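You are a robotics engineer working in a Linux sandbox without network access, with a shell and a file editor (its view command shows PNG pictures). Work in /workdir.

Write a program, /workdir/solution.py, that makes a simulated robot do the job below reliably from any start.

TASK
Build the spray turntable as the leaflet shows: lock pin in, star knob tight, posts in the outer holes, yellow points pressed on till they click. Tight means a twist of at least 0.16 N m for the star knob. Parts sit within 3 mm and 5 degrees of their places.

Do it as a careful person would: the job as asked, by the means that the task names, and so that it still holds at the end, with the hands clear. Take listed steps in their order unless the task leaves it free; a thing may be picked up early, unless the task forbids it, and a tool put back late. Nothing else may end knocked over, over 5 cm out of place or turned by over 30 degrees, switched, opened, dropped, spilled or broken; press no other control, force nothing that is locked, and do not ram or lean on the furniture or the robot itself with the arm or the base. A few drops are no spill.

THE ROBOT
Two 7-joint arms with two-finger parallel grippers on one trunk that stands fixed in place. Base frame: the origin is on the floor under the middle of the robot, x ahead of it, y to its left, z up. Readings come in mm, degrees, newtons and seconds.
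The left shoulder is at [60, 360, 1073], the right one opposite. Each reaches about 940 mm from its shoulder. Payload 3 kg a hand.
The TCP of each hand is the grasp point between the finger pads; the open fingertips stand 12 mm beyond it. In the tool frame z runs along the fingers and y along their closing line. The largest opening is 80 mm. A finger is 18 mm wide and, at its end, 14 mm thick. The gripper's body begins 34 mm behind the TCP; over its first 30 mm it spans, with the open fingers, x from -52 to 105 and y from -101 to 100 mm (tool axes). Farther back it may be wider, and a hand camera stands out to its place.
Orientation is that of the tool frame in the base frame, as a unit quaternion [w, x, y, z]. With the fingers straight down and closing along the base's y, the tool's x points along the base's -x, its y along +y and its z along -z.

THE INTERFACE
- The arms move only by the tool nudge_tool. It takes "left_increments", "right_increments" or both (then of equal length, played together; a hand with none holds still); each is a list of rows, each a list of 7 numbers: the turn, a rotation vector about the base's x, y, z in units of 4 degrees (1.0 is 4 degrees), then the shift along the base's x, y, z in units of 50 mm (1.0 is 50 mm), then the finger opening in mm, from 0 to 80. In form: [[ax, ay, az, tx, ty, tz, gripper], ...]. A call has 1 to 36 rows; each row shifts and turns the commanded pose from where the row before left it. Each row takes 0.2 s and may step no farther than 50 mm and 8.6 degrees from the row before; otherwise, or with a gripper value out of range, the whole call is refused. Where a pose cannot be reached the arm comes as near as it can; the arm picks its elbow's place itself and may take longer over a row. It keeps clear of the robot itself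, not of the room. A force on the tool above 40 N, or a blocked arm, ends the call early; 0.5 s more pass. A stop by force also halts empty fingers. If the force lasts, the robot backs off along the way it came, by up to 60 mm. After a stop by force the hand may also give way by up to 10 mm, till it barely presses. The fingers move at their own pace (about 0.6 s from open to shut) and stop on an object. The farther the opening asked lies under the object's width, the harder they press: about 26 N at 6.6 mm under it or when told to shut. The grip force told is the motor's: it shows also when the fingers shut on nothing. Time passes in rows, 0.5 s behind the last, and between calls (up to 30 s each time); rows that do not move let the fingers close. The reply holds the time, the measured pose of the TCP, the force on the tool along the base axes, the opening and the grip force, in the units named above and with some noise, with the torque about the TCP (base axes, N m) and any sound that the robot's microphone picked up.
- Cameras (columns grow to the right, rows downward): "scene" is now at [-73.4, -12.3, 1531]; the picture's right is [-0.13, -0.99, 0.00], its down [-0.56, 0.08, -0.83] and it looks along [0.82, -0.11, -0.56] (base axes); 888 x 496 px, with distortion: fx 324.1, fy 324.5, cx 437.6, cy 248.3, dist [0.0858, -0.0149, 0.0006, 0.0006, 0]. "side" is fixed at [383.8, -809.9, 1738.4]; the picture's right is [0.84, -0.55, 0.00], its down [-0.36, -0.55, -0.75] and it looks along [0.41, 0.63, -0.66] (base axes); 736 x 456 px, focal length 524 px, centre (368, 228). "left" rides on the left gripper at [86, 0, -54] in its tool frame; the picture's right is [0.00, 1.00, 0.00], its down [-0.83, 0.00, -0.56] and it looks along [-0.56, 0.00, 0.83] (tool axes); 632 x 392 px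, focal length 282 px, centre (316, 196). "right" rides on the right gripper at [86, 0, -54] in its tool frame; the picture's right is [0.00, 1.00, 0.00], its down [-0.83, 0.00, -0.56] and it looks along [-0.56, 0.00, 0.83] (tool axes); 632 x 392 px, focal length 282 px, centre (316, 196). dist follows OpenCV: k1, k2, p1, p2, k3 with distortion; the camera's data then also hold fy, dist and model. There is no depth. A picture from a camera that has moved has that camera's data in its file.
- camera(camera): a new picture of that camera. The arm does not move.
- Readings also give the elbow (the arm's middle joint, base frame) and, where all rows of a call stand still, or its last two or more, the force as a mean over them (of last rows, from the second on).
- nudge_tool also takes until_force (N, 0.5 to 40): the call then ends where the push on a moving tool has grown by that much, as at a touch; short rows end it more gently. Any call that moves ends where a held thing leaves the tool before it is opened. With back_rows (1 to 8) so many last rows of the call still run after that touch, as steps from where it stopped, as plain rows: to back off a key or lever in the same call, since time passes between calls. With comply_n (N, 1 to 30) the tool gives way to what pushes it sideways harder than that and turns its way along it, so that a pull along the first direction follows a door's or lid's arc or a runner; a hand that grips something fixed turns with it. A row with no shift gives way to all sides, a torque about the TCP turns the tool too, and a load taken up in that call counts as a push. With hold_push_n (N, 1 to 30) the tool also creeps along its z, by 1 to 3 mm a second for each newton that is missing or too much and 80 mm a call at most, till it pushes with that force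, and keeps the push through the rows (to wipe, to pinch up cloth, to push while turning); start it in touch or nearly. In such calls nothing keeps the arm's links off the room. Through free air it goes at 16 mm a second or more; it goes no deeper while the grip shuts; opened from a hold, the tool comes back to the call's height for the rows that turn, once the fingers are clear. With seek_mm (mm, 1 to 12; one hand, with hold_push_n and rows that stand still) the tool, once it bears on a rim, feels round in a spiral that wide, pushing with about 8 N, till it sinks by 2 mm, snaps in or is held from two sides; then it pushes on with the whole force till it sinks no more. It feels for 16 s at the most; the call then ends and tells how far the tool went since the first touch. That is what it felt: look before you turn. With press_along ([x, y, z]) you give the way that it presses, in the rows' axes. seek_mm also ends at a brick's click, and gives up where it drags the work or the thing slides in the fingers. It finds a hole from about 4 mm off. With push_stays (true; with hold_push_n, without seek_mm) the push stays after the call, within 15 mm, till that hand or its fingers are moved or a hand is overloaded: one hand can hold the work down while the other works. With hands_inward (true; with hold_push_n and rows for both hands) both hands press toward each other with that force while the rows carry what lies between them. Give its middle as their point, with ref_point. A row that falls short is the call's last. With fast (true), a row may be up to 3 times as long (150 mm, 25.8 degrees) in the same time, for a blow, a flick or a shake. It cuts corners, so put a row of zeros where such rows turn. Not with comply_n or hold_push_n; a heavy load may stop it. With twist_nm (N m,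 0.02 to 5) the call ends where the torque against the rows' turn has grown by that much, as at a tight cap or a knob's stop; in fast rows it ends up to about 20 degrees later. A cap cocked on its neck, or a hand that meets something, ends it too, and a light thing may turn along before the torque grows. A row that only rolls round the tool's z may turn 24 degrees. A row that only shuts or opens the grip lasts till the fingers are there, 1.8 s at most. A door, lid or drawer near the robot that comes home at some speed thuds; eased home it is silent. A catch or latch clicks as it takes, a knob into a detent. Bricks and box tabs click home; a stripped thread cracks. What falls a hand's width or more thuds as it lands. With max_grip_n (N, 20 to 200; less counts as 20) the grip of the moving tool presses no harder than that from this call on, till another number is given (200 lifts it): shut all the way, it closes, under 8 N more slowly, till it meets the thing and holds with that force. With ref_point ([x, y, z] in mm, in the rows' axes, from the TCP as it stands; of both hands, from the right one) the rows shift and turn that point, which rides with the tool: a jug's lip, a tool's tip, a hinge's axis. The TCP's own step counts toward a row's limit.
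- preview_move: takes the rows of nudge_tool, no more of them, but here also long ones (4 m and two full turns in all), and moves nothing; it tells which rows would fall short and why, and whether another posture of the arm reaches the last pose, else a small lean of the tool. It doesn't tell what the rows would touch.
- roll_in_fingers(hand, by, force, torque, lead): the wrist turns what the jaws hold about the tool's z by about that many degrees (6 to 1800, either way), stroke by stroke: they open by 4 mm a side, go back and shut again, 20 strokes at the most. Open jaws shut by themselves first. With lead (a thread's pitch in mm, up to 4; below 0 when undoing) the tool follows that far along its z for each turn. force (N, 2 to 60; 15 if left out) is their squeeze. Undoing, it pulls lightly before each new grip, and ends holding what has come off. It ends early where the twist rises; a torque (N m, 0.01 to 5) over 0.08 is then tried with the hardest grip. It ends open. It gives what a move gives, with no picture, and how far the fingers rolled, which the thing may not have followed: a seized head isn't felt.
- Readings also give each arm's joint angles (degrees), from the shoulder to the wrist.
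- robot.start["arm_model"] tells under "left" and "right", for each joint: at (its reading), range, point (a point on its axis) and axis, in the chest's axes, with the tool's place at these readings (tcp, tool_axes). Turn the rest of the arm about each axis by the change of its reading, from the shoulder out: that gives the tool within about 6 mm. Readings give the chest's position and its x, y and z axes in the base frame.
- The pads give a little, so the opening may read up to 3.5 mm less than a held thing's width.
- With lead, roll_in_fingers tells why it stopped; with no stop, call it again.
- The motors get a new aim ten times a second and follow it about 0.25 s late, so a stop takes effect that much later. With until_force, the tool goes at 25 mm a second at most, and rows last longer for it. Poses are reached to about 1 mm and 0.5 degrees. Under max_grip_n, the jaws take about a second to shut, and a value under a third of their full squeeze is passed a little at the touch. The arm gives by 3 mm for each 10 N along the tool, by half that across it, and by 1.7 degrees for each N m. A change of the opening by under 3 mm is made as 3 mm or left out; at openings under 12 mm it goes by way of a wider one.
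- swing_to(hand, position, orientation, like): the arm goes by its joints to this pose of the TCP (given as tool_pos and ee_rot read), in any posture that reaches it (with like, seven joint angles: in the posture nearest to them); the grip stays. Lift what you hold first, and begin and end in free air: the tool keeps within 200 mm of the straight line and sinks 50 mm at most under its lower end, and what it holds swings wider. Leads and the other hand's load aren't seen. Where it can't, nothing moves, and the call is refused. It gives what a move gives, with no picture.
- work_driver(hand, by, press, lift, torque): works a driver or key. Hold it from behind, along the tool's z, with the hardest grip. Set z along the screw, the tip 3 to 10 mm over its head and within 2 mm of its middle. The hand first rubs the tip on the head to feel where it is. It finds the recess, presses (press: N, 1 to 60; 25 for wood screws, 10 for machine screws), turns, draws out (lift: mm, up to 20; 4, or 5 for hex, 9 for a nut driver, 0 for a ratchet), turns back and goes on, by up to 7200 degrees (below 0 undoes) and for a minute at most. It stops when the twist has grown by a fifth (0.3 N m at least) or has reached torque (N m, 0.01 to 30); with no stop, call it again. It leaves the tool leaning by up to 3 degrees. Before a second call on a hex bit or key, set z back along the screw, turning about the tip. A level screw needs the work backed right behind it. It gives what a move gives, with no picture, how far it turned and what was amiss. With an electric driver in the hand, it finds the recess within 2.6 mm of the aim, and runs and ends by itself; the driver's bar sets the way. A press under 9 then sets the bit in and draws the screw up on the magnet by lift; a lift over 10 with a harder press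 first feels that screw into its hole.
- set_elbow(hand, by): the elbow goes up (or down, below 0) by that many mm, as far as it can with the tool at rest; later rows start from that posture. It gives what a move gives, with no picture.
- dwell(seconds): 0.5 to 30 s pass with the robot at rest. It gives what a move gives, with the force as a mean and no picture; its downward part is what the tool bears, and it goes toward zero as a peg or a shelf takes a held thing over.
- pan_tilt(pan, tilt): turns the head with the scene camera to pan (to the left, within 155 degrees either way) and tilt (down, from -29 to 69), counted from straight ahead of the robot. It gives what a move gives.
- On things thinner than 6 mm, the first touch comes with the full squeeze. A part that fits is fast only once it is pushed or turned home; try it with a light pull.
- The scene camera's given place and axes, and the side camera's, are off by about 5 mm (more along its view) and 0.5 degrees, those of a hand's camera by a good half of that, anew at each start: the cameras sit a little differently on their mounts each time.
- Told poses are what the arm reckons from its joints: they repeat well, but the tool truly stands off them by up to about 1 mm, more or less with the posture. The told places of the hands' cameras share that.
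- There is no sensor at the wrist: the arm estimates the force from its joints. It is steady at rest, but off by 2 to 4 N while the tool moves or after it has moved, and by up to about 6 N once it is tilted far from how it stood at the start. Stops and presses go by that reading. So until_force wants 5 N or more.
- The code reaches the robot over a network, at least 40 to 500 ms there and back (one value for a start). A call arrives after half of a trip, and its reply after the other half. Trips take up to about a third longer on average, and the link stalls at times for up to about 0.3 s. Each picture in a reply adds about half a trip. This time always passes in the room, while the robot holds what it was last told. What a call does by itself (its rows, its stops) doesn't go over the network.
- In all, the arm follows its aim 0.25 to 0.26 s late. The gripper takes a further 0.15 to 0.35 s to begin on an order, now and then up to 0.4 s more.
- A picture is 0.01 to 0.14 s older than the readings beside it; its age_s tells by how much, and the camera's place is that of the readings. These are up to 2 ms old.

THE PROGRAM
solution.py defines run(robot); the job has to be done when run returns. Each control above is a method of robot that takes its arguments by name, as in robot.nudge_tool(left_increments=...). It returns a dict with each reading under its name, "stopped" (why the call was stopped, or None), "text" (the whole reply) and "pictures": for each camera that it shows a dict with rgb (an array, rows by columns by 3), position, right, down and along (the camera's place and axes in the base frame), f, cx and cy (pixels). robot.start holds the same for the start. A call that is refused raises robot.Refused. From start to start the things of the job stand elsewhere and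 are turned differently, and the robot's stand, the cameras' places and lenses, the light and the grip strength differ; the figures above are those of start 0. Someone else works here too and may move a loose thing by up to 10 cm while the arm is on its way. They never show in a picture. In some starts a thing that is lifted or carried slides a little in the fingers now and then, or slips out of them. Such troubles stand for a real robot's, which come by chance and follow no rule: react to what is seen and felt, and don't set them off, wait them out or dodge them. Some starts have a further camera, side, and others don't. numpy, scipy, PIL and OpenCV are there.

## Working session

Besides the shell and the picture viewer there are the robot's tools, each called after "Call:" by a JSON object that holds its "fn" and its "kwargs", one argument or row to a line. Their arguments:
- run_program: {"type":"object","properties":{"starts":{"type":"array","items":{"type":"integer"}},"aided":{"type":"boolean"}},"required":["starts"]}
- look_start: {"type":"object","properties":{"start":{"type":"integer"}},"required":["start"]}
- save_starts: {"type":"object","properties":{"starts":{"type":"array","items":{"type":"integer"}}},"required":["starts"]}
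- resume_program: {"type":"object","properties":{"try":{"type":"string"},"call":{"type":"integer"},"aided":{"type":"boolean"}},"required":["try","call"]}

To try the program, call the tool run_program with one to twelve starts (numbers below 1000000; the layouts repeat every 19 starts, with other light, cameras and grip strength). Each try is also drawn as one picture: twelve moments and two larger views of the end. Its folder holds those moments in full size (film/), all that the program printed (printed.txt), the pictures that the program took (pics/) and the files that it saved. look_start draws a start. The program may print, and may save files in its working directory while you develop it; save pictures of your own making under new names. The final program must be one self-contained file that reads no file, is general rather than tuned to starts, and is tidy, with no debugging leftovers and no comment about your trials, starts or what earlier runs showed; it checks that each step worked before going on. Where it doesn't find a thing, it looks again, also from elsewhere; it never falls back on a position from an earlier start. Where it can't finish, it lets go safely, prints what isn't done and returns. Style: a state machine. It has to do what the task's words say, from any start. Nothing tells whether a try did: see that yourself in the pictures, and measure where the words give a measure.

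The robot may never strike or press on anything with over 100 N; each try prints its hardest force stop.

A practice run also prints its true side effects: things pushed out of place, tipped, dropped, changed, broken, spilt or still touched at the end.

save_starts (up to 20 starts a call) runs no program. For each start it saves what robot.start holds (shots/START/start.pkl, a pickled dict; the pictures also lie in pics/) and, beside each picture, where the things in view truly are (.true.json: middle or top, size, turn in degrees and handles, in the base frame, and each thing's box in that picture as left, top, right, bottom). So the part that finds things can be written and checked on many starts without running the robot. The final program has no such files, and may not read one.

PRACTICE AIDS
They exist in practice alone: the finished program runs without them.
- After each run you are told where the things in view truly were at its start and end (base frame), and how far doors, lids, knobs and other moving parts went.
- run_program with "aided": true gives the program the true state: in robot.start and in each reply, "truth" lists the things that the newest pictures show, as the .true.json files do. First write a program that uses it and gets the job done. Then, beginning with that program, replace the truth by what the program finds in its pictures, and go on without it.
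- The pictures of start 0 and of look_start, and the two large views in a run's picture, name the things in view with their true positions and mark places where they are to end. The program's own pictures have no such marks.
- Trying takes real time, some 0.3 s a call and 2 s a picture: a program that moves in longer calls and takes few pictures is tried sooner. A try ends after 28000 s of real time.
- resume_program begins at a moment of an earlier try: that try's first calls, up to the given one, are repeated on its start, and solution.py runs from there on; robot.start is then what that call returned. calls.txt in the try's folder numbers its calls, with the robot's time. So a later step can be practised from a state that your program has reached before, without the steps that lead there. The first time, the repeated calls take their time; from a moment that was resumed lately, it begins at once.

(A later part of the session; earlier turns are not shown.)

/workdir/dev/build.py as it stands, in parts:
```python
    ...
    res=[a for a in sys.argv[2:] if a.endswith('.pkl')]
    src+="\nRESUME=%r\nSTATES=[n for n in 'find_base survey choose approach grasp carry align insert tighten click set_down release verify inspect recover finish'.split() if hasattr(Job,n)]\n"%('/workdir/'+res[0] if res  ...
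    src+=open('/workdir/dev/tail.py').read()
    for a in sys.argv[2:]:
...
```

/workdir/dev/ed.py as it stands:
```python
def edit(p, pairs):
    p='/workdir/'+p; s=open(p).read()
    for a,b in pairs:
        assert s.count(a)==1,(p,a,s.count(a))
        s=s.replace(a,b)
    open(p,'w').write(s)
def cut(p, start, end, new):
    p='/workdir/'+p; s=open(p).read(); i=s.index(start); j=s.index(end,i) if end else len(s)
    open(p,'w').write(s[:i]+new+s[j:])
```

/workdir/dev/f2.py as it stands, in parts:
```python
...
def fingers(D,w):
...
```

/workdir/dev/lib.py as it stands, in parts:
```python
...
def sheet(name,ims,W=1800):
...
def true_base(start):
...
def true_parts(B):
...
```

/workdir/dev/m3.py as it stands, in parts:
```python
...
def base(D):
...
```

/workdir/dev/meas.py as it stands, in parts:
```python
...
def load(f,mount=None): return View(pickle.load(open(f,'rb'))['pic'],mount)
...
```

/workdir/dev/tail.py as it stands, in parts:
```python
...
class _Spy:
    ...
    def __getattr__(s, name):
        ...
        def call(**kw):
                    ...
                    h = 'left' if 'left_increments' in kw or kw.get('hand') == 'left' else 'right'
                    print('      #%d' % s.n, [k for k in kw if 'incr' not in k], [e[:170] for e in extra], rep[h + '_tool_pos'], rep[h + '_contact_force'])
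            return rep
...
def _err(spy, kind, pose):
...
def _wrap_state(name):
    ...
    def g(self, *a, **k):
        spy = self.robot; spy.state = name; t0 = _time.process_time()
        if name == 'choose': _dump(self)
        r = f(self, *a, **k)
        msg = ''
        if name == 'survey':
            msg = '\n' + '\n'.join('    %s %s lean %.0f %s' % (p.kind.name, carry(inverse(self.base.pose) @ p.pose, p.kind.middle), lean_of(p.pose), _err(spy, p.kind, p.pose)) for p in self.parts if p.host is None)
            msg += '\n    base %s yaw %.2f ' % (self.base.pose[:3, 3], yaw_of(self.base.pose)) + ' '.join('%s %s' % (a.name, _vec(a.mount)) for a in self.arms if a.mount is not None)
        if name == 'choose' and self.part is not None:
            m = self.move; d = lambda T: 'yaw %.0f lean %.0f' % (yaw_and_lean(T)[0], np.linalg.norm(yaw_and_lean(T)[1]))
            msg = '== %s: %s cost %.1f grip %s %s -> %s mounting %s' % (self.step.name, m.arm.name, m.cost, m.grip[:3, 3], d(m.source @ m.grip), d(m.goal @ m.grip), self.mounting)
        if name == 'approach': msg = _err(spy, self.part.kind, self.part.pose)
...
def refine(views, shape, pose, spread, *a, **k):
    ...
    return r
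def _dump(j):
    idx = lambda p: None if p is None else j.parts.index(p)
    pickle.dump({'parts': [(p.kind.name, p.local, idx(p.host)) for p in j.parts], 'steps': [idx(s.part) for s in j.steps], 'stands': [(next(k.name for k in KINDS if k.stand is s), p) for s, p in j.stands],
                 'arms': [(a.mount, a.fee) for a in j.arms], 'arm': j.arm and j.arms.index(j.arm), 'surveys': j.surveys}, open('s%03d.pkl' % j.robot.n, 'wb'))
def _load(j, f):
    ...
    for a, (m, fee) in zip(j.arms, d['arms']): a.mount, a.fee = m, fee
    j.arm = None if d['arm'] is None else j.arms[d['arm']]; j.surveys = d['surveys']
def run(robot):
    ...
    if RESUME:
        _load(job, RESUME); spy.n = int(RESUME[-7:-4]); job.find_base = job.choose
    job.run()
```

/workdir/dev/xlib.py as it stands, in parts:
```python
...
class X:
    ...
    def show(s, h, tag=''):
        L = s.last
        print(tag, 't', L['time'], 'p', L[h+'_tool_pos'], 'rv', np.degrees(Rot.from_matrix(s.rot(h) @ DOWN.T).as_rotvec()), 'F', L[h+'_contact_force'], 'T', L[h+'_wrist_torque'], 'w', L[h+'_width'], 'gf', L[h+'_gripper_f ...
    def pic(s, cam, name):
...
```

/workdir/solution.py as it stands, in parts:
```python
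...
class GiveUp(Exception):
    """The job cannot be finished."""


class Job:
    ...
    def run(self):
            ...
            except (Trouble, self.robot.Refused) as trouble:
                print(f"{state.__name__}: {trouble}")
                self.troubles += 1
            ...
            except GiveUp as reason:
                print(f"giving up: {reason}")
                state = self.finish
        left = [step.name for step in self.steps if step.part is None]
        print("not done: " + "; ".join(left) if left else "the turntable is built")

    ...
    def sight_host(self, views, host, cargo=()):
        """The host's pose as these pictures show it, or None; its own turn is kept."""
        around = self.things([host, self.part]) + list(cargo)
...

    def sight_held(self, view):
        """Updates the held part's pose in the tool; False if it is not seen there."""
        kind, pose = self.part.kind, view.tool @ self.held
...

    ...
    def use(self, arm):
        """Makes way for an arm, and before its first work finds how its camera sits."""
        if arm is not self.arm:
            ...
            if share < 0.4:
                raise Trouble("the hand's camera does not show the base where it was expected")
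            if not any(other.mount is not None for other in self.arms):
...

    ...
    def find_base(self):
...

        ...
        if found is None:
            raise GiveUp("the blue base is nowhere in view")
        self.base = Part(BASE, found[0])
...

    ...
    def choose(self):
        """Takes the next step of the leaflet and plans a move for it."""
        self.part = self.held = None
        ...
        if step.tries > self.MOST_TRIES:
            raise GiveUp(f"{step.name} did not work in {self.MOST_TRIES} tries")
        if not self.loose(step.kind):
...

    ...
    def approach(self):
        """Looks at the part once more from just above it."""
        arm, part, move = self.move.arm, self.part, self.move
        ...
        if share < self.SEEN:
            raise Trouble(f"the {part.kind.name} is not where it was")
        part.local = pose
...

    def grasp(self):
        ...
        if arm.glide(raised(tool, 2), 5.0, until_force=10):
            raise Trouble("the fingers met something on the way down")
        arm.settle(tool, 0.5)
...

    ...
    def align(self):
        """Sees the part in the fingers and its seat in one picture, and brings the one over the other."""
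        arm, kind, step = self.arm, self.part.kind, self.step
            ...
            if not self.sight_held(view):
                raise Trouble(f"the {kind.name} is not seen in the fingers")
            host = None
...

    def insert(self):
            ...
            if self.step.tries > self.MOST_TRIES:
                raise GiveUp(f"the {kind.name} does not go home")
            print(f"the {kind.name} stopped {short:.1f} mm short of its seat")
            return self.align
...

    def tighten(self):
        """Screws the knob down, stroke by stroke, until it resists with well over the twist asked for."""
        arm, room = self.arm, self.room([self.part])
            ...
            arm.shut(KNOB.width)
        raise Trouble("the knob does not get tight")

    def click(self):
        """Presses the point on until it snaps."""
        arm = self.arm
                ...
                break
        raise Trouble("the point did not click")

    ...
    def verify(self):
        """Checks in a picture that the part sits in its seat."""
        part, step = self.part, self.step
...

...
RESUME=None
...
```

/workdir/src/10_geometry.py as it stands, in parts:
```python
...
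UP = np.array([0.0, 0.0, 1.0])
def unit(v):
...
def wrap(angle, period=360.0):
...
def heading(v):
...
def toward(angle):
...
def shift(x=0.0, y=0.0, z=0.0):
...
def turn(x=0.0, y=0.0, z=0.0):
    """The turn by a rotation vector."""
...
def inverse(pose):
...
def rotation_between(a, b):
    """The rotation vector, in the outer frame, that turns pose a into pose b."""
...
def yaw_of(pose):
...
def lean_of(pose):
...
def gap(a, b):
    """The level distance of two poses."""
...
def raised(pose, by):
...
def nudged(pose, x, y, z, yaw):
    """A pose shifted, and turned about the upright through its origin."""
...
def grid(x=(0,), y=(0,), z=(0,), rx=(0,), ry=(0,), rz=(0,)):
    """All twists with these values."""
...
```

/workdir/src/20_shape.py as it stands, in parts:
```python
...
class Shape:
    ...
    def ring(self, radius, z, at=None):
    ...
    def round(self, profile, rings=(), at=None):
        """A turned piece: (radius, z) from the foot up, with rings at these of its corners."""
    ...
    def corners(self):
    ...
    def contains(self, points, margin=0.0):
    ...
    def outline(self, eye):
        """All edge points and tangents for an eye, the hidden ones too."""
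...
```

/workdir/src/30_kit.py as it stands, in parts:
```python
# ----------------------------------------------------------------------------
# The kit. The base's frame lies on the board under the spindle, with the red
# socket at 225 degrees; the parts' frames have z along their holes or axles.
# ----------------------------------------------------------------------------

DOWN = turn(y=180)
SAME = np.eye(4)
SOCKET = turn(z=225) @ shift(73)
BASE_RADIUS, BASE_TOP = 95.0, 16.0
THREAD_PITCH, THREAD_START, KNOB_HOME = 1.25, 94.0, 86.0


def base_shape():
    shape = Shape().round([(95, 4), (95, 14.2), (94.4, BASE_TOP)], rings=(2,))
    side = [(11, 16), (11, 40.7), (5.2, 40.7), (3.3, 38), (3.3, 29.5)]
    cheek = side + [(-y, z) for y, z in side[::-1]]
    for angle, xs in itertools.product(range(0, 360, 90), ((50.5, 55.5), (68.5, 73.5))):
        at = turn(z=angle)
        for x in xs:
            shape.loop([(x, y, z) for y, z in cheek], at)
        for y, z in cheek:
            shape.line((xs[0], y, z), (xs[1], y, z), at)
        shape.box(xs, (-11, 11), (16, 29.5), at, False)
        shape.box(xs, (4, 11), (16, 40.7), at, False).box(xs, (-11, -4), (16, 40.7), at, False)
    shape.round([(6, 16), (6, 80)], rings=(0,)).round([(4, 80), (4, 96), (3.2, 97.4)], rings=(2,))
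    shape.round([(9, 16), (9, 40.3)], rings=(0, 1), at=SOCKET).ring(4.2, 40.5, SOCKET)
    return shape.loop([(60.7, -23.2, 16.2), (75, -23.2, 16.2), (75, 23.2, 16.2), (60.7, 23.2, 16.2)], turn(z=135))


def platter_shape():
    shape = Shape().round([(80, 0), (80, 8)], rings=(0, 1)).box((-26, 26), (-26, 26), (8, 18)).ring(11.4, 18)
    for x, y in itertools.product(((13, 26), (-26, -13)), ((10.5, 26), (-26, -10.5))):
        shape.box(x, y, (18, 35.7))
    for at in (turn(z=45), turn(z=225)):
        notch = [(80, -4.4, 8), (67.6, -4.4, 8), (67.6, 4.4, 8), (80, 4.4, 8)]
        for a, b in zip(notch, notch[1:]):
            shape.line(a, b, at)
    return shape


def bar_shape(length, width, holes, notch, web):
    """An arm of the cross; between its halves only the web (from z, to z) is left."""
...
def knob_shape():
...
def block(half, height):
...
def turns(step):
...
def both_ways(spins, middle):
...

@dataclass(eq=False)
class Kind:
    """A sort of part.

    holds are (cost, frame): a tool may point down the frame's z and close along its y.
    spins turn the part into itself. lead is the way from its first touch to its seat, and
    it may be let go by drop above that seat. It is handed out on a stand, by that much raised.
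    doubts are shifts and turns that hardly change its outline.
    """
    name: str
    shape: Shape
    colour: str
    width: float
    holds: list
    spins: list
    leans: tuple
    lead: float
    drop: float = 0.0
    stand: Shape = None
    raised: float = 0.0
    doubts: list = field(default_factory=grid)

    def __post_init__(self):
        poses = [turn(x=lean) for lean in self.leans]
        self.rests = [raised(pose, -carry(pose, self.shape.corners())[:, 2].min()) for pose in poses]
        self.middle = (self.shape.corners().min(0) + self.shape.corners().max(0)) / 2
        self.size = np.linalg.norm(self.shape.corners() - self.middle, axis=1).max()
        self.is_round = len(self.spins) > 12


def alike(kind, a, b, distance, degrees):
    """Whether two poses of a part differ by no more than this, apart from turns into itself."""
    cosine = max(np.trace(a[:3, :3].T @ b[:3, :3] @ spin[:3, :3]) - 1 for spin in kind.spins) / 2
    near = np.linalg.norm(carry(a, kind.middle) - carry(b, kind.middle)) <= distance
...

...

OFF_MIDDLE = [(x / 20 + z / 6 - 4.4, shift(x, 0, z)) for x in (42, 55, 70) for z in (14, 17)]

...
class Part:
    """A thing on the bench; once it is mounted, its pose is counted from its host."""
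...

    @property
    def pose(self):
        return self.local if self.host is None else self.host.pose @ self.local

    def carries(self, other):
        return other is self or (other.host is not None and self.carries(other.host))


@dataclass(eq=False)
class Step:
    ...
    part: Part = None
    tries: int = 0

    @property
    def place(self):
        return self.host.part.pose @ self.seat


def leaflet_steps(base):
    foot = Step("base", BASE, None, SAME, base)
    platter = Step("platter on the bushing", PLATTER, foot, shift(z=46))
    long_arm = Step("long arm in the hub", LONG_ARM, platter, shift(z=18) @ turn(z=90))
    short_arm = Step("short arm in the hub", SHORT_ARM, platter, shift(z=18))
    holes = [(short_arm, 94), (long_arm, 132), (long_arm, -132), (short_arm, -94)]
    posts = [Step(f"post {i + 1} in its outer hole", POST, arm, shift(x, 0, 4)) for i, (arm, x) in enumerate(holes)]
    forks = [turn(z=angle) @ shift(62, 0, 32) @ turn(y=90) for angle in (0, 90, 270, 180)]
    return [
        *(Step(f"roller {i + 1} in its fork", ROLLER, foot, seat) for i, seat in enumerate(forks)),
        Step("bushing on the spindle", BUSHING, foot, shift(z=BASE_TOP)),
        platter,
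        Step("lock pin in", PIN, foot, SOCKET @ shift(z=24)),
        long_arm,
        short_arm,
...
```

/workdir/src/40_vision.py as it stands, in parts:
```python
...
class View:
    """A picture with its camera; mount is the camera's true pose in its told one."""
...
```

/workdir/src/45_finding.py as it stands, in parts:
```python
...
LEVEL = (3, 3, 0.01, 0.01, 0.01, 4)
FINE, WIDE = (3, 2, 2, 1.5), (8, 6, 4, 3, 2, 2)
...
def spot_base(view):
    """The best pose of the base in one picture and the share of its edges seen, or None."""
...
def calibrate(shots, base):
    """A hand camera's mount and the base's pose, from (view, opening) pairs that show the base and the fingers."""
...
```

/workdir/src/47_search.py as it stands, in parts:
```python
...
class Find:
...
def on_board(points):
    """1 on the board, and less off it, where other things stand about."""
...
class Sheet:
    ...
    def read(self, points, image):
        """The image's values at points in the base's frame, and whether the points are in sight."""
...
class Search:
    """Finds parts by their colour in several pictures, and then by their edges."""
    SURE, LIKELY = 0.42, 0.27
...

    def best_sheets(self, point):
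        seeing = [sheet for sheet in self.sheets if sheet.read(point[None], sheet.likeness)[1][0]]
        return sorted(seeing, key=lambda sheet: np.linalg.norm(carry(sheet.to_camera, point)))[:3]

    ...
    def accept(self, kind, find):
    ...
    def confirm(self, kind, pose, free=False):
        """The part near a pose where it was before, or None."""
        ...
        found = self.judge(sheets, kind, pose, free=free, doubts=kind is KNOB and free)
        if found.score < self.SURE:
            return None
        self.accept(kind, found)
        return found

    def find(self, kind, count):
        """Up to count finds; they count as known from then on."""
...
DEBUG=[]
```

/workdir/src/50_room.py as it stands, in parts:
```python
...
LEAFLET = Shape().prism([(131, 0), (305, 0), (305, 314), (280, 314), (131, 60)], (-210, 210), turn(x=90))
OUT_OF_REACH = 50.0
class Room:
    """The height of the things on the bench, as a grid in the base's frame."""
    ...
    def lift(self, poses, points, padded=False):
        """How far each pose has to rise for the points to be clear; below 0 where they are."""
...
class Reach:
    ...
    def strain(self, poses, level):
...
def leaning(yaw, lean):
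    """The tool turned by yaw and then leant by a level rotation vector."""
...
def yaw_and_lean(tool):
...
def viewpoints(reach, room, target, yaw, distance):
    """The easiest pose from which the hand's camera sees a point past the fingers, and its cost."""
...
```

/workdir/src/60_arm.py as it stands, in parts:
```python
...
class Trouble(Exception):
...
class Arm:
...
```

```bash
cd /workdir && python3 - <<'E'
exec(open('/workdir/dev/ed.py').read())
cut('src/30_kit.py','@dataclass(eq=False)\nclass Kind','def alike','''@dataclass(eq=False)
class Kind:
    """A sort of part.

    holds are (cost, frame): a tool may point down the frame's z and close along its y, on the
    waist (from z, to z). spins turn the part into itself; doubts hardly change its outline.
    It can lie at its leans. lead is the way from its first touch to its seat; the hand may stop
    by slack short of that seat, or let it go by drop above it. It is handed out on a stand, raised.
    """
    name: str
    shape: Shape
    colour: str
    width: float
    waist: tuple
    holds: list
    spins: list
    leans: tuple
    lead: float
    slack: float = 2.5
    drop: float = 0.0
    stand: Shape = None
    raised: float = 0.0
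    doubts: list = field(default_factory=grid)

    def __post_init__(self):
        poses = [turn(x=lean) for lean in self.leans]
        self.rests = [raised(pose, -carry(pose, self.shape.corners())[:, 2].min()) for pose in poses]
        self.middle = (self.shape.corners().min(0) + self.shape.corners().max(0)) / 2
        self.size = np.linalg.norm(self.shape.corners() - self.middle, axis=1).max()
        self.is_round = len(self.spins) > 12


''')
cut('src/30_kit.py','OFF_MIDDLE =','@dataclass(eq=False)\nclass Part','''def along_bar():
    return [(x / 20 + z / 6 - 4.4, shift(x, 0, z)) for x in (42, 55, 70) for z in (14, 17)]


BASE = Kind("base", base_shape(), "blue", 0, (0, 0), [], [SAME], (0,), lead=0)
ROLLER = Kind(
    "roller", Shape().round([(13.2, -6), (14, -5.2), (14, 5.2), (13.2, 6)], rings=(1, 2))
    .round([(2.2, -15), (2.85, -14.4), (2.85, 14.4), (2.2, 15)], rings=(0, 3)),
    "white", 28, (-5.2, 5.2), [(0, turn(y=90))], both_ways(turns(10), 0), (90, 39.3), lead=23, slack=4)
BUSHING = Kind(
    "bushing", Shape().round([(10.3, 0), (10.8, 0.5), (10.8, 39.5), (10.3, 40)], rings=(1, 2)).ring(6.1, 40).ring(6.1, 0),
    "bronze", 22, (0.5, 39.5), heights({40: 0, 35: 0.3, 28: 1, 20: 1.5}), both_ways(turns(15), 20), (0, 90),
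    lead=81, drop=25)
PLATTER = Kind(
    "platter", platter_shape(), "steel", 52, (8, 35.7),
    [(cost, shift(z=z) @ turn(z=a)) for z, cost in ((22, 0), (25, 0.3)) for a in (0, 90)], turns(180), (0,),
    lead=51, slack=3.5, doubts=grid(rz=range(0, 180, 6)))
PIN = Kind(
    "lock pin", Shape().round([(2.2, 0), (3.7, 4), (3.7, 30)], rings=(0,))
    .round([(8.9, 30), (8.9, 44.2), (7.2, 46)], rings=(0, 2)),
    "red", 18, (30, 44.2), heights({43: 0, 38: 0.3, 33: 1}), turns(15), (100, 90, 180),
    lead=30, stand=block(14, 31), raised=1)
LONG_ARM = Kind(
    "long arm", bar_shape(300, 24, (95, 132), 10.5, (0, 9)), "beech", 24, (0, 18), along_bar(), turns(180), (0, 90, 180),
    lead=33, doubts=grid(x=range(-140, 141, 7)))
SHORT_ARM = Kind(
    "short arm", bar_shape(220, 20, (60, 94), 12.5, (9, 18)), "walnut", 20, (0, 18), along_bar(), turns(180), (0, 90, 180),
    lead=33, doubts=grid(x=range(-49, 50, 7)))
WASHER = Kind(
    "washer", Shape().round([(14.4, 0), (14.8, 0.4), (14.8, 3.6), (14.4, 4)], rings=(1, 2)).ring(4.2, 4).ring(4.2, 0),
    "steel", 30, (0.4, 3.6), heights({7: 0, 9.7: 1.5}), both_ways(turns(15), 2), (0,),
    lead=15, drop=9, stand=block(8, 7), raised=7)
KNOB = Kind(
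    "star knob", knob_shape(), "black", 36, (14, 26.8), heights({23: 0, 20: 0.3}), turns(60), (0, 62, 90, 180),
    lead=4, slack=2, doubts=grid(rz=range(0, 60, 15)))
POST = Kind(
    "post", Shape().round([(2.7, 0), (3.9, 2), (3.9, 14)]).round([(9.85, 14.2), (9.85, 34.4), (8.5, 35.8)], rings=(0, 1))
    .round([(3.9, 35.8), (3.9, 41.5), (2.8, 44)], rings=(2,)),
    "black", 20, (14.2, 34.4), heights({29: 0, 32: 0.5, 25: 0.3, 21: 0.6}), turns(15), (90,),
    lead=14, slack=1.8, stand=block(14, 15), raised=1)
CONE = Kind(
    "point", Shape().round([(12, 0), (12, 12.8), (0.9, 34)], rings=(0,)),
    "yellow", 24, (0, 12.8), heights({13: 0, 10: 0.2, 6: 0.6}), turns(15), (0, 90, 117.6), lead=8, slack=3)
KINDS = (PLATTER, ROLLER, KNOB, POST, CONE, PIN, BUSHING, WASHER, LONG_ARM, SHORT_ARM)


''')
edit('src/30_kit.py',[('''    tries: int = 0
''','''    tries: int = 0
    secured: bool = False
'''),('''
    def carries(self, other):
        return other is self or (other.host is not None and self.carries(other.host))
''','''
    @property
    def middle(self):
        return carry(self.pose, self.kind.middle)
''')])
open('/workdir/src/55_plan.py','w').write('''# ----------------------------------------------------------------------------
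# Choosing a grasp that suits both where a part lies and where it has to go
# ----------------------------------------------------------------------------

OPEN_BY, LET_GO_BY = 14, 9
LOOK_FROM = 45.0
STROKE = 60


@dataclass
class Move:
    """The tool stands at grip in the part's frame; the part goes from source to goal, its seat if mounting."""
    cost: float
    arm: "Arm" = None
    grip: np.ndarray = None
    source: np.ndarray = None
    goal: np.ndarray = None
    opening: float = 80.0
    mounting: bool = True


@functools.lru_cache(maxsize=None)
def grips_of(kind):
    """Poses of the tool in the part's frame, each with what it costs in firmness."""
    hand = hand_points(min(80, kind.width + LET_GO_BY), 0.5, 3)
    heights = np.arange(*kind.waist, 0.25)
    grips = []
    for (cost, hold), tilt, back in itertools.product(kind.holds, range(-80, 81, 10), (0, 3, 5.5, 8)):
        grip = hold @ turn(y=tilt) @ DOWN @ shift(z=-back)
        x, _, z = carry(inverse(grip), hold[:3, 3] * (1, 1, 0) + heights[:, None] * UP).T
        firm, slight = (np.mean((np.abs(x) < 8) & (-5 < z) & (z < tip)) * np.ptp(kind.waist) for tip in (6.6, 10.5))
        if slight > 1 and not kind.shape.contains(carry(grip, hand)).any():
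            weakness = 1 - min(1, firm / min(8, 0.9 * np.ptp(kind.waist)))
            grips.append((cost + back / 4 + abs(tilt) / 100 + 9 * weakness ** 2, grip))
    return sorted(grips, key=lambda grip: grip[0])


def stand_costs(room, reach, tools, opening, rise):
    """What it costs to have the open hand at each of these poses, and to rise from there."""
    level = room.bench[2, 3]
    costs = np.maximum(reach.strain(tools, level), reach.strain(raised(tools, rise), level))
    costs += OUT_OF_REACH * (np.abs(tools[:, 2, 1]) > 0.4) + 8 * tools[:, 2, 1] ** 2
    for finger_margin, body_margin, penalty in ((0.5, 2.5, OUT_OF_REACH), (1.5, 5, 1.2), (3, 10, 0.5)):
        open_to = np.flatnonzero(costs < OUT_OF_REACH)
        points = hand_points(min(80, opening), finger_margin, body_margin)
        costs[open_to] += penalty * (room.lift(tools[open_to], points) > 0)
    return costs


def best_source(room, reach, kind, pose, grip):
    """The cost of taking a part, the best of its like poses, and the opening to come with."""
    poses = pose @ np.array(kind.spins)
    for extra, opening in ((0, kind.width + OPEN_BY), (2, kind.width + OPEN_BY / 2)):
        costs = stand_costs(room, reach, poses @ grip, opening, LOOK_FROM) + extra
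        if costs.min() < OUT_OF_REACH:
            break
    return costs.min(), poses[costs.argmin()], min(80, opening)


def best_goal(room, reach, kind, place, grip, mounting):
    """The best of the part's like poses at a place; a seat may be missed by as much as the part may drop."""
    options = []
    for drop in np.linspace(0, kind.drop, 7) if mounting and kind.drop else (0,):
        poses = raised(place, drop) @ np.array(kind.spins)
        rise = kind.lead + 15 - drop if mounting else 20
        strokes = (0, -STROKE / 2, -STROKE) if mounting and kind is KNOB else (0,)
        costs = np.max([stand_costs(room, reach, poses @ turn(z=stroke) @ grip, kind.width + LET_GO_BY, rise)
                        for stroke in strokes], axis=0)
        options.append((costs.min() + 2 * drop / max(kind.drop, 1), poses[costs.argmin()]))
    return min(options, key=lambda option: option[0])


def free_places(room, kind, rests):
    """Poses in which a part could lie on bare spots of the board, to either side of the base."""
    reach = np.abs(kind.shape.corners() - kind.middle)[:, 1:].max() + 25
    pad = np.array([(x, y, 1) for x in np.arange(-reach, reach, 4) for y in np.arange(-reach, reach, 4)])
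    for side in (1, -1):
        spots = [shift(x, y * side) for x in range(-80, 121, 20) for y in range(160, 401, 20)]
        spots = room.bench @ np.array(sorted(spots, key=lambda spot: gap(spot, shift(-20, 230 * side))))
        bare = spots[room.lift(spots, pad, padded=True) < 0]
        bare = list(bare[:1]) + [spot for spot in bare if gap(spot, bare[0]) > 70][:1]
        for spot, rest in itertools.product(bare, rests):
            for yaw in (0,) if abs(rest[2, 2]) > 0.99 and kind.is_round else range(0, 360, 90):
                place = spot @ turn(z=yaw) @ rest
                if room.lift(raised(place, 7), kind.shape.skin(6, 6), padded=True)[0] < 0.5:
                    yield place


class Planner:
    """Plans for one part, which is left out of the room."""
    DEAR, DETOUR = 8.0, 3.0

    def __init__(self, arms, room, kind):
        self.arms, self.room, self.kind = arms, room, kind
        self.sources, self.goals = {}, {}

    def direct(self, pose, place, mounting, limit=OUT_OF_REACH):
        """The cheapest move from a pose to a place; its arm is None if none is under the limit."""
        best = Move(limit)
        for (cost, grip), arm in itertools.product(grips_of(self.kind), self.arms):
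            cost += arm.fee
            taking_key, placing_key = ((arm.name, id(grip), end.tobytes()) for end in (pose, place))
            if cost + self.goals.get(placing_key, (0,))[0] >= best.cost:
                continue
            if taking_key not in self.sources:
                self.sources[taking_key] = best_source(self.room, arm.reach, self.kind, pose, grip)
            taking, source, opening = self.sources[taking_key]
            if cost + taking >= best.cost:
                continue
            if placing_key not in self.goals:
                self.goals[placing_key] = best_goal(self.room, arm.reach, self.kind, place, grip, mounting)
            placing, goal = self.goals[placing_key]
            if cost + taking + placing < best.cost:
                best = Move(cost + taking + placing, arm, grip, source, goal, opening, mounting)
        return best

    def to_seat(self, pose, seat):
        """The move to the seat, or the first of two by way of the board; the cost is that of both."""
        best = self.direct(pose, seat, True)
        for place in free_places(self.room, self.kind, self.kind.rests[:2]) if best.cost > self.DEAR else ():
            first = self.direct(pose, place, False, best.cost - self.DETOUR)
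            if first.arm:
                second = self.direct(place, seat, True, best.cost - self.DETOUR - first.cost)
                if second.arm:
                    best = first
                    best.cost += self.DETOUR + second.cost
        return best

    def drag(self, pose):
        """A way to draw a hemmed-in part into the open under the shut fingers: the arm and the tool's two ends."""
        room, kind = self.room, self.kind
        skin = carry(pose, kind.shape.skin(0, 2))
        top = skin[skin[:, 2] > skin[:, 2].max() - 0.8].mean(0)
        crowd = cv2.GaussianBlur(np.minimum(room.heights, 60), (0, 0), 16)
        hand, options = hand_points(0, 1.5, 5), []
        for angle in range(0, 360, 30):
            way = [shift(*toward(angle) * length) for length in (0, 10, 20, 30, 40)]
            blocked = np.maximum(room.lift(way[1:], skin[::7]) - 2, 0).sum() / 4
            end = (carry(inverse(room.bench) @ way[-1], top)[:2] - room.CORNER) / room.CELL
            cost = blocked + crowd[tuple(np.clip(end, 0, np.array(room.COUNT) - 1).astype(int))] / 2
            options.append((cost + 30 * (1 - on_board(carry(inverse(room.bench) @ way[-1], top))), way))
        leans = [(0, 0)] + [lean * toward(a) for lean in (20, 40) for a in range(0, 360, 45)]
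        tools = np.array([leaning(yaw, lean) for yaw in range(0, 360, 30) for lean in leans])
        tips = (tools[:, :3, :3] @ hand_points(0, 0, 0).T)
        lowest = tips[:, 2] < tips[:, 2].min(1, keepdims=True) + 0.5
        tools[:, :3, 3] = top - (tips * lowest[:, None]).sum(2) / lowest.sum(1, keepdims=True)
        best = (OUT_OF_REACH, None, None, None)
        for (cost, way), arm in itertools.product(sorted(options, key=lambda option: option[0])[:4], self.arms):
            costs = cost + arm.fee + np.max([arm.reach.strain(step @ tools, room.bench[2, 3]) for step in way[::4]], axis=0)
            for i in np.argsort(costs):
                if costs[i] < best[0] and room.lift(np.array(way) @ tools[i], hand).max() < 0:
                    best = (costs[i], arm, tools[i], way[-1] @ tools[i])
        return best[1:]
''')
E
cat > src/70_job.py <<'E'
# ----------------------------------------------------------------------------
# The job, as a state machine: each state is a method that returns the next one
# ----------------------------------------------------------------------------

class GiveUp(Exception):
    """The job cannot be finished."""


class Job:
    MOST_TRIES, MOST_KNOCKS, MOST_TROUBLES = 14, 4, 40
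    SEEN = 0.28

    def __init__(self, robot):
        self.robot = robot
        self.arms = [Arm(robot, "left"), Arm(robot, "right")]
        self.parts, self.stands, self.steps = [], [], leaflet_steps(None)
        self.arm = self.base = None
        self.step = self.part = self.move = None
        self.held = None  # the held part's pose in the tool
        self.seat = self.goal = None  # as the hand's camera last showed them
        self.spot = None  # where trouble last arose
        self.surveys = self.inspections = self.troubles = self.knocks = 0

    def run(self):
        state = self.find_base
        while state:
            try:
                state = state()
            except (Trouble, self.robot.Refused) as trouble:
                print(f"{state.__name__}: {trouble}")
                self.troubles += 1
                if self.troubles > self.MOST_TROUBLES + 3:
                    break
                state = self.finish if self.troubles > self.MOST_TROUBLES or not self.arm else self.recover
            except GiveUp as reason:
                print(f"giving up: {reason}")
                state = self.finish
        left = [step.name for step in self.steps if step.part is None]
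        print("not done: " + "; ".join(left) if left else "the turntable is built")

    # --- what is known of the bench ------------------------------------------

    def things(self, but=()):
        parts = [(part.kind.shape, part.pose) for part in self.parts if part not in but]
        return [(LEAFLET, self.base.pose)] + self.stands + parts

    def room(self, but=()):
        return Room(self.base.pose, self.things(but))

    def loose(self, kind):
        return [part for part in self.parts if part.kind is kind and part.host is None]

    def missing(self, kind):
        return sum(step.kind is kind and step.part is None for step in self.steps) - len(self.loose(kind))

    def mount(self, step, part, place):
        """Counts a step as done; place is its seat as seen together with the part."""
        turned = 0 if part.kind.is_round else yaw_of(inverse(place) @ part.pose)
        part.host, part.local, step.part = step.host.part, step.home @ turn(z=turned), part

    def sight_host(self, views, host, cargo=()):
        """The host's pose as these pictures show it, or None; its own turn is kept."""
        around = self.things([host, self.part]) + list(cargo)
        starts = grid() if host is self.base or host.kind.is_round else grid(rz=(-1.5, 0, 1.5))
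        pose, share = refine(views, host.kind.shape, host.pose, (1, 1, 0.1, 0.01, 0.01, 1), around, starts=starts)
        if share < self.SEEN or gap(pose, host.pose) > 8:
            return None
        if host is not self.base and not host.kind.is_round:
            host.local = host.local @ turn(z=wrap(yaw_of(pose) - yaw_of(host.pose)))
        return pose

    def sight_held(self, view):
        """Updates the held part's pose in the tool; False if it is not seen there."""
        kind, pose = self.part.kind, view.tool @ self.held
        found, share = refine([view], kind.shape, pose, (0.5, 0.5, 0.5, 0.2, 1, 0.2), (), view.tool, (4,) + FINE)
        near, far = grid((-4, 0, 4), z=(-4, 0, 4), ry=(-8, 0, 8)), grid((-8, 0, 8), z=(-6, 0, 6), ry=range(-40, 41, 10))
        for starts, enough in ((near, 0.7), (far, 0.45)):
            if share < enough:
                slid = refine([view], kind.shape, pose, (5, 0.5, 5, 0.5, 10, 0.5), (), view.tool, starts=starts)
                found, share = slid if slid[1] > 1.15 * share else (found, share)
        if share > self.SEEN:
            self.held = inverse(view.tool) @ found
        return share > self.SEEN

    # --- ways of the arms ----------------------------------------------------

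    def park(self, arm):
        spot = arm.reach.shoulder + (330, 0.2 * arm.reach.shoulder[1], 240)
        pose = shift(*spot) @ leaning(heading(spot - arm.reach.shoulder), (0, 0))
        if gap(arm.aim, pose) > 30 and self.base:
            arm.travel(self.room(), pose)
        elif gap(arm.aim, pose) > 30:
            arm.glide(raised(pose, max(arm.aim[2, 3] - pose[2, 3], 0)), 30.0)

    def look_at(self, arm, target, yaw, distance, opening=80):
        room = self.room()
        pose, _ = viewpoints(arm.reach, room, target, yaw, distance)
        arm.travel(room, pose, opening)
        arm.play([], still=1)
        return arm.look()

    def look_around(self, target, yaws, distance):
        """Pictures of a point from these yaws, counted from the base's, by the arm that has it easiest."""
        room, yaw = self.room(), yaw_of(self.base.pose)
        self.use(min(self.arms, key=lambda arm: arm.fee - (arm is self.arm) / 2 + viewpoints(
            arm.reach, room, target, heading(target - arm.reach.shoulder), distance)[1]))
        return [self.look_at(self.arm, target, yaw + other, distance) for other in yaws]

    def use(self, arm):
        """Makes way for an arm, and before its first work finds how its camera sits."""
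        if arm is not self.arm:
            self.park(self.arms[1 - self.arms.index(arm)])
            self.arm = arm
        if arm.mount is None:
            target = carry(self.base.pose, 25 * UP)
            out = heading(target - arm.reach.shoulder)
            plan = ((0, 320, 80), (65, 240, 80), (0, 230, 30), (-65, 240, 55))
            shots = [(self.look_at(arm, target, out + yaw, far, opening), arm.width) for yaw, far, opening in plan]
            mount, pose, share = calibrate(shots, self.base.pose)
            if share < self.SEEN:
                raise Trouble("the hand's camera does not show the base where it was expected")
            if all(other.mount is None for other in self.arms):
                self.base.local = pose
            arm.mount, arm.fee = mount, 0.0

    # --- states: finding -----------------------------------------------------

    def find_base(self):
        def pictures():
            yield from self.robot.start["pictures"].values()
            for arm in self.arms:
                self.park(arm)
            for pan, tilt in itertools.product((0, -40, 40, -80, 80), (35, 55)):
                self.robot.pan_tilt(pan=pan, tilt=tilt)
                yield self.robot.camera(camera="scene")["pictures"]["scene"]

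        found = next(filter(None, (spot_base(View(picture)) for picture in pictures())), None)
        if found is None:
            raise GiveUp("the blue base is nowhere in view")
        self.base = Part(BASE, found[0])
        self.parts, self.steps = [self.base], leaflet_steps(self.base)
        return self.survey

    def survey(self):
        """Looks for the loose parts: round the spot of the last trouble, else over the whole board."""
        sway = (0, 25, -25, 45, -45)[self.surveys % 5]
        self.surveys += 1
        spot, self.spot, self.part = self.spot, None, None
        views = [] if spot is None else self.look_around(spot, (sway / 2 - 55, sway / 2, sway / 2 + 55), 250)
        for side in (1, -1) if spot is None else ():
            spots = [(50, 320, -20), (-30, 310, 0), (0, 230, 25)] + [(0, 70, -30), (-40, 70, 40)] * (self.surveys > 1)
            for x, y, yaw in spots:
                views += self.look_around(carry(self.base.pose, (x, y * side, 10)), [yaw * side + sway], 280)
        self.recognise(views)
        lost = any(self.missing(kind) for kind in KINDS)
        return self.survey if lost and (spot is not None or self.surveys == 1) else self.choose

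    def recognise(self, views):
        """Brings the list of loose parts up to date."""
        before = [part for part in self.parts if part is not self.base and part.host is None]
        search = Search(views, self.base.pose, self.things(before))
        for part in before:
            found = search.confirm(part.kind, part.pose) if search.shows(part.middle) else Find(1.0, part.pose)
            if found:
                part.local = found.pose
                search.accept(part.kind, found)
            else:
                self.parts.remove(part)
        for kind in KINDS:
            finds = []
            if self.missing(kind) and self.step and self.step.kind is kind and self.step.part is None:
                finds = [found for found in [search.confirm(kind, self.step.final, free=True)] if found]
                for found in finds:
                    search.accept(kind, found)
            for found in finds + search.find(kind, self.missing(kind) - len(finds)):
                self.parts.append(Part(kind, found.pose))
                stand = raised(found.pose, -kind.raised)
                if found.on_stand and all(gap(stand, other) > 15 for _, other in self.stands):
                    self.stands.append((kind.stand, stand))

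    def choose(self):
        """Takes the next step of the leaflet and plans a move for it."""
        self.part = self.held = None
        self.step = step = next((step for step in self.steps if step.part is None), None)
        if step is None:
            return self.inspect
        step.tries, self.knocks = step.tries + 1, 0
        if step.tries > self.MOST_TRIES:
            raise GiveUp(f"{step.name} did not work in {self.MOST_TRIES} tries")
        options = []
        for part in self.loose(step.kind):
            planner = Planner(self.arms, self.room([part]), part.kind)
            to_secure = step.kind in (KNOB, CONE) and not step.secured
            if not to_secure and step.holds(part.pose, 2.5):
                self.mount(step, part, step.final)
                return self.choose
            if to_secure and step.holds(part.pose, 11):
                self.part, self.move = part, planner.direct(part.pose, part.pose, True)
                return self.approach if self.move.arm else self.survey
            in_the_way = gap(part.pose, self.base.pose) < BASE_RADIUS + 20
            options.append((planner.direct(part.pose, step.place, True).cost - 30 * in_the_way, part, planner))
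        for _, self.part, planner in sorted(options, key=lambda option: option[0]):
            self.move = planner.to_seat(self.part.pose, step.place)
            if self.move.arm:
                return self.approach
        return self.drag if options else self.survey

    # --- states: bringing a part to its seat -----------------------------------

    def approach(self):
        """Looks at the part once more from just above it."""
        arm, part, move = self.move.arm, self.part, self.move
        self.use(arm)
        part.local, self.seat = move.source, self.step.place
        if move.mounting and part.kind is PLATTER:
            arm.travel(self.room(), raised(move.goal @ move.grip, part.kind.lead + 10), move.opening)
            host = self.sight_host([arm.look()], self.base, [(part.kind.shape, part.pose)])
            self.seat = self.seat if host is None else host @ self.step.seat
        arm.travel(self.room(), raised(part.pose @ move.grip, LOOK_FROM), move.opening)
        pose, share = refine([arm.look()], part.kind.shape, part.pose, LEVEL, self.things([part]),
                             starts=grid((-3, 0, 3), (-3, 0, 3)))
        if share < self.SEEN + 0.07:
            raise Trouble(f"the {part.kind.name} is not where it was")
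        part.local = pose
        return self.grasp

    def grasp(self):
        arm, part = self.arm, self.part
        tool = part.pose @ self.move.grip
        arm.settle(raised(tool, arm.aim[2, 3] - tool[2, 3]), 0.7)
        for force in (9, 12):
            if not arm.glide(raised(tool, 0.5), 4.0, until_force=force):
                break
        if arm.tool[2, 3] - tool[2, 3] > 3.5:
            raise Trouble("the fingers met something on the way down")
        arm.settle(raised(tool, max(arm.aim[2, 3] - tool[2, 3] - 0.5, 0)), 0.5)
        arm.shut(part.kind.width)
        self.held = inverse(self.move.grip)
        if part.kind in (KNOB, CONE) and self.step.holds(part.pose, 11):
            return self.tighten if part.kind is KNOB else self.click
        return self.carry

    def carry(self):
        arm, kind = self.arm, self.part.kind
        cargo = carry(self.held, kind.shape.skin(10, 6))
        arm.glide(raised(arm.aim, 12), 4.0)
        arm.travel(self.room([self.part]), self.move.goal @ inverse(self.held), cargo=cargo)
        return self.align if self.move.mounting else self.set_down

    def align(self):
        """Sees the part in the fingers and its seat in one picture, and brings the one over the other."""
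        arm, kind, step, move = self.arm, self.part.kind, self.step, self.move
        for _ in range(4):
            view = arm.look()
            if not self.sight_held(view):
                raise Trouble(f"the {kind.name} is not seen in the fingers")
            slid = move.grip @ self.held
            if np.linalg.norm(slid[:3, 3]) > 4 or np.linalg.norm(rotation_between(SAME, slid)) > 6:
                move.grip = inverse(self.held)
                cost, move.goal = best_goal(self.room([self.part]), arm.reach, kind, step.place, move.grip, True)
                if cost >= OUT_OF_REACH:
                    raise Trouble(f"the {kind.name} has slid too far in the fingers")
                return self.carry
            relative, host = inverse(step.place) @ move.goal, None
            if kind is not PLATTER:
                host = self.sight_host([view], step.host.part, [(kind.shape, view.tool @ self.held)])
            self.seat = self.seat if host is None else host @ step.seat
            self.goal = self.seat @ relative
            over = raised(self.goal, self.seat[2, 3] + kind.lead + 6 - self.goal[2, 3]) @ inverse(self.held)
            if gap(arm.tool, over) < 3 and np.linalg.norm(rotation_between(arm.tool, over)) < 3:
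                across = (0, -1.2, 1.2, -2.2, 2.2)[self.knocks] * unit(over[:3, 0] * (1, 1, 0))
                arm.settle(shift(*across) @ over)
                return self.insert
            arm.settle(raised(over, 4), 0.7)
        raise Trouble(f"the {kind.name} does not come to rest over its seat")

    def insert(self):
        """Lowers the part until it touches; where that is too early, feels for the way in."""
        arm, kind = self.arm, self.part.kind
        level = (self.goal @ inverse(self.held))[2, 3]
        drop = self.goal[2, 3] - self.seat[2, 3]
        for force, beyond in ((8, 3), (13, 5)):
            arm.glide(raised(arm.aim, level - arm.aim[2, 3] - beyond * (drop < 0.5)), 1.6, until_force=force)
            short = arm.tool[2, 3] - level
            if short < kind.slack or abs(short + drop - kind.lead) < 2.5:
                break
        if short > kind.slack:
            arm.play([], still=3, hold_push_n=10, seek_mm=3, press_along=[0, 0, -1])
        self.sight_held(arm.look())
        short = (arm.tool @ self.held)[2, 3] - self.goal[2, 3]
        if short < kind.slack + 1:
            return {KNOB: self.tighten, CONE: self.click}.get(kind, self.release)
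        print(f"the {kind.name} stopped {short:.1f} mm short of its seat")
        arm.glide(raised(arm.aim, max(kind.lead + 10 - drop - short, 5)), 5.0)
        self.knocks += 1
        if self.knocks > self.MOST_KNOCKS:
            raise Trouble(f"the {kind.name} does not go home")
        return self.align

    def tighten(self):
        """Screws the knob down, stroke by stroke, until it resists with well over the twist asked for."""
        arm, room = self.arm, self.room([self.part])
        knob, grip = arm.aim @ self.held, inverse(self.held)
        to_go = 360 * (knob[2, 3] - self.step.final[2, 3]) / THREAD_PITCH
        angles = np.arange(-240, 121, 10)
        tools = np.array([nudged(knob, 0, 0, 0, angle) @ grip for angle in angles])
        easy = stand_costs(room, arm.reach, tools, KNOB.width + OPEN_BY, 0) < OUT_OF_REACH
        low = max([angle for angle in angles[~easy] if angle < 0], default=-250) + 10
        high = min([angle for angle in angles[~easy] if angle > 0], default=130) - 10
        high = max(high, 0) // STROKE * STROKE
        low = max(-STROKE * max(-low // STROKE, 1), high - 240)
        angle = turned = 0.0

        def way(start, end, sink):
            along = np.linspace(start, end, math.ceil(abs(end - start) / (6 if sink else 8.4)) + 1)[1:]
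            return [nudged(knob, 0, 0, -THREAD_PITCH / 360 * (turned + sink * (start - a)), a) @ grip for a in along]

        for _ in range(120):
            stop = arm.play(way(angle, min(low, angle - 20), 1), still=1, twist_nm=0.35)
            reached = angle - 130 + wrap(yaw_of(arm.tool @ self.held) - yaw_of(knob) - angle + 130)
            turned += angle - reached
            loaded = arm.reading("wrist_torque")[2]
            arm.open(KNOB.width + OPEN_BY)
            twisting = arm.reading("wrist_torque")[2] - loaded
            print(f"stroke to {reached:.0f}, turned {turned:.0f} of {to_go:.0f}, twist {twisting:.2f}, {stop}")
            if stop and angle - reached < 25 and twisting > 0.28:
                print(f"the knob holds against {twisting:.2f} N m")
                self.step.secured = turned > to_go - 900
                return self.release
            if turned > to_go + 1200:
                break
            angle = reached + (high + 10 - reached) // STROKE * STROKE
            arm.play(way(reached, angle, 0), still=1)
            arm.shut(KNOB.width)
        raise Trouble("the knob does not get tight")

    def click(self):
        """Presses the point on until it snaps."""
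        arm = self.arm
        arm.play([], still=2)
        rest = arm.reading("contact_force")[2]
        for _ in range(16):
            arm.glide(raised(arm.aim, -2), still=2)
            self.step.secured = arm.heard("snap")
            if self.step.secured or arm.reading("contact_force")[2] - rest > 31:
                break
        arm.glide(arm.tool, 4.0)
        if not self.step.secured:
            print("the point did not click")
        return self.release

    def set_down(self):
        arm = self.arm
        planned = self.held
        self.sight_held(arm.look())
        tool = self.move.goal @ inverse(self.held)
        if self.room([self.part]).lift(tool, hand_points(round(arm.width), 0, 3))[0] > 0:
            tool = self.move.goal @ inverse(planned)
        arm.settle(raised(tool, 14), 1.0)
        arm.glide(raised(tool, -4), 1.6, until_force=7)
        self.move.goal = arm.tool @ self.held
        return self.release

    def release(self):
        arm, part = self.arm, self.part
        part.local = self.move.goal
        if arm.load:
            arm.open(arm.width + LET_GO_BY + 1)
        self.held = None
        arm.glide(raised(arm.aim, 15), 5.0)
        arm.glide(raised(arm.aim, LOOK_FROM - 20), still=2)
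        if self.move.mounting:
            return self.verify
        self.spot = part.middle
        return self.survey

    def verify(self):
        """Checks in a picture that the part sits in its seat."""
        part, step = self.part, self.step
        views = [self.arm.look()]
        host = self.sight_host(views, step.host.part, [(part.kind.shape, step.final)])
        place = step.final if host is None else host @ step.home
        around = [(shape, place @ inverse(step.final) @ pose) for shape, pose in self.things([part])]
        pose, share = refine(views, part.kind.shape, place, (0.3, 0.3, 2, 1, 1, 3), around, place,
                             starts=part.kind.doubts if part.kind is KNOB else grid())
        part.local = step.final @ inverse(place) @ pose
        print(f"{step.name}: off by {(part.pose - step.final)[:3, 3].round(1)}, share {share:.2f}")
        if share < self.SEEN + 0.07 or not step.holds(part.pose, 2.5) or part.kind in (KNOB, CONE) and not step.secured:
            self.parts.remove(part)
            raise Trouble(f"the {part.kind.name} is not seen to be home")
        self.mount(step, part, step.final)
        return self.choose

    # --- states: trouble and the end -------------------------------------------

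    def recover(self):
        """Frees the hand after trouble, and has the bench looked at again."""
        arm, part = self.arm, self.part
        on_thread = part is not None and part.kind is KNOB and self.held is not None and self.step.holds(
            arm.tool @ self.held, 9)
        if arm.load and not on_thread:
            return self.put_away
        if part is not None:
            self.spot = part.middle if self.held is None else arm.tool[:3, 3]
            self.spot = np.r_[self.spot[:2], self.base.pose[2, 3] + 20]
            if self.held is not None and part in self.parts:
                self.parts.remove(part)
        self.part = self.held = None
        if arm.opening == 0:
            arm.open(arm.width + LET_GO_BY)
        arm.glide(raised(arm.aim, 40), 6.0, until_force=15)
        return self.survey

    def put_away(self):
        """Plans to lay a held part on the board, as it should lie if the hand can do that."""
        arm, kind, room = self.arm, self.part.kind, self.room([self.part])
        grip, now = inverse(self.held), arm.tool @ self.held
        now[:3, 3] = 0
        as_it_is = raised(now, -carry(now, kind.shape.corners())[:, 2].min())
        options = []
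        for penalty, rests in ((0, kind.rests[:1]), (8, [as_it_is]), (16, [raised(as_it_is, 6)])):
            for place in free_places(room, kind, rests):
                cost, goal = best_goal(room, arm.reach, kind, place, grip, False)
                options.append((cost + penalty, goal))
        goal = min(options, key=lambda option: option[0], default=(0, arm.tool @ self.held))[1]
        self.move = Move(0.0, arm, grip, None, goal, mounting=False)
        return self.carry

    def drag(self):
        """Draws a part that no grasp suits into the open, under the tips of the shut fingers."""
        part = self.part
        arm, start, end = Planner(self.arms, self.room([part]), part.kind).drag(part.pose)
        print(f"no grasp suits the {part.kind.name} as it lies")
        self.spot = part.middle
        if arm:
            self.use(arm)
            arm.travel(self.room(), raised(start, 15), 0)
            arm.settle(raised(start, 8), 0.7)
            arm.glide(raised(start, -4), 1.0, until_force=6)
            arm.glide(raised(end, arm.aim[2, 3] - end[2, 3] - 1.5), 3.0, until_force=15)
            arm.glide(raised(arm.aim, 30), 6.0)
        return self.survey

    def inspect(self):
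        """Looks the finished turntable over; a part that is not in its seat is looked for and put on again."""
        self.inspections += 1
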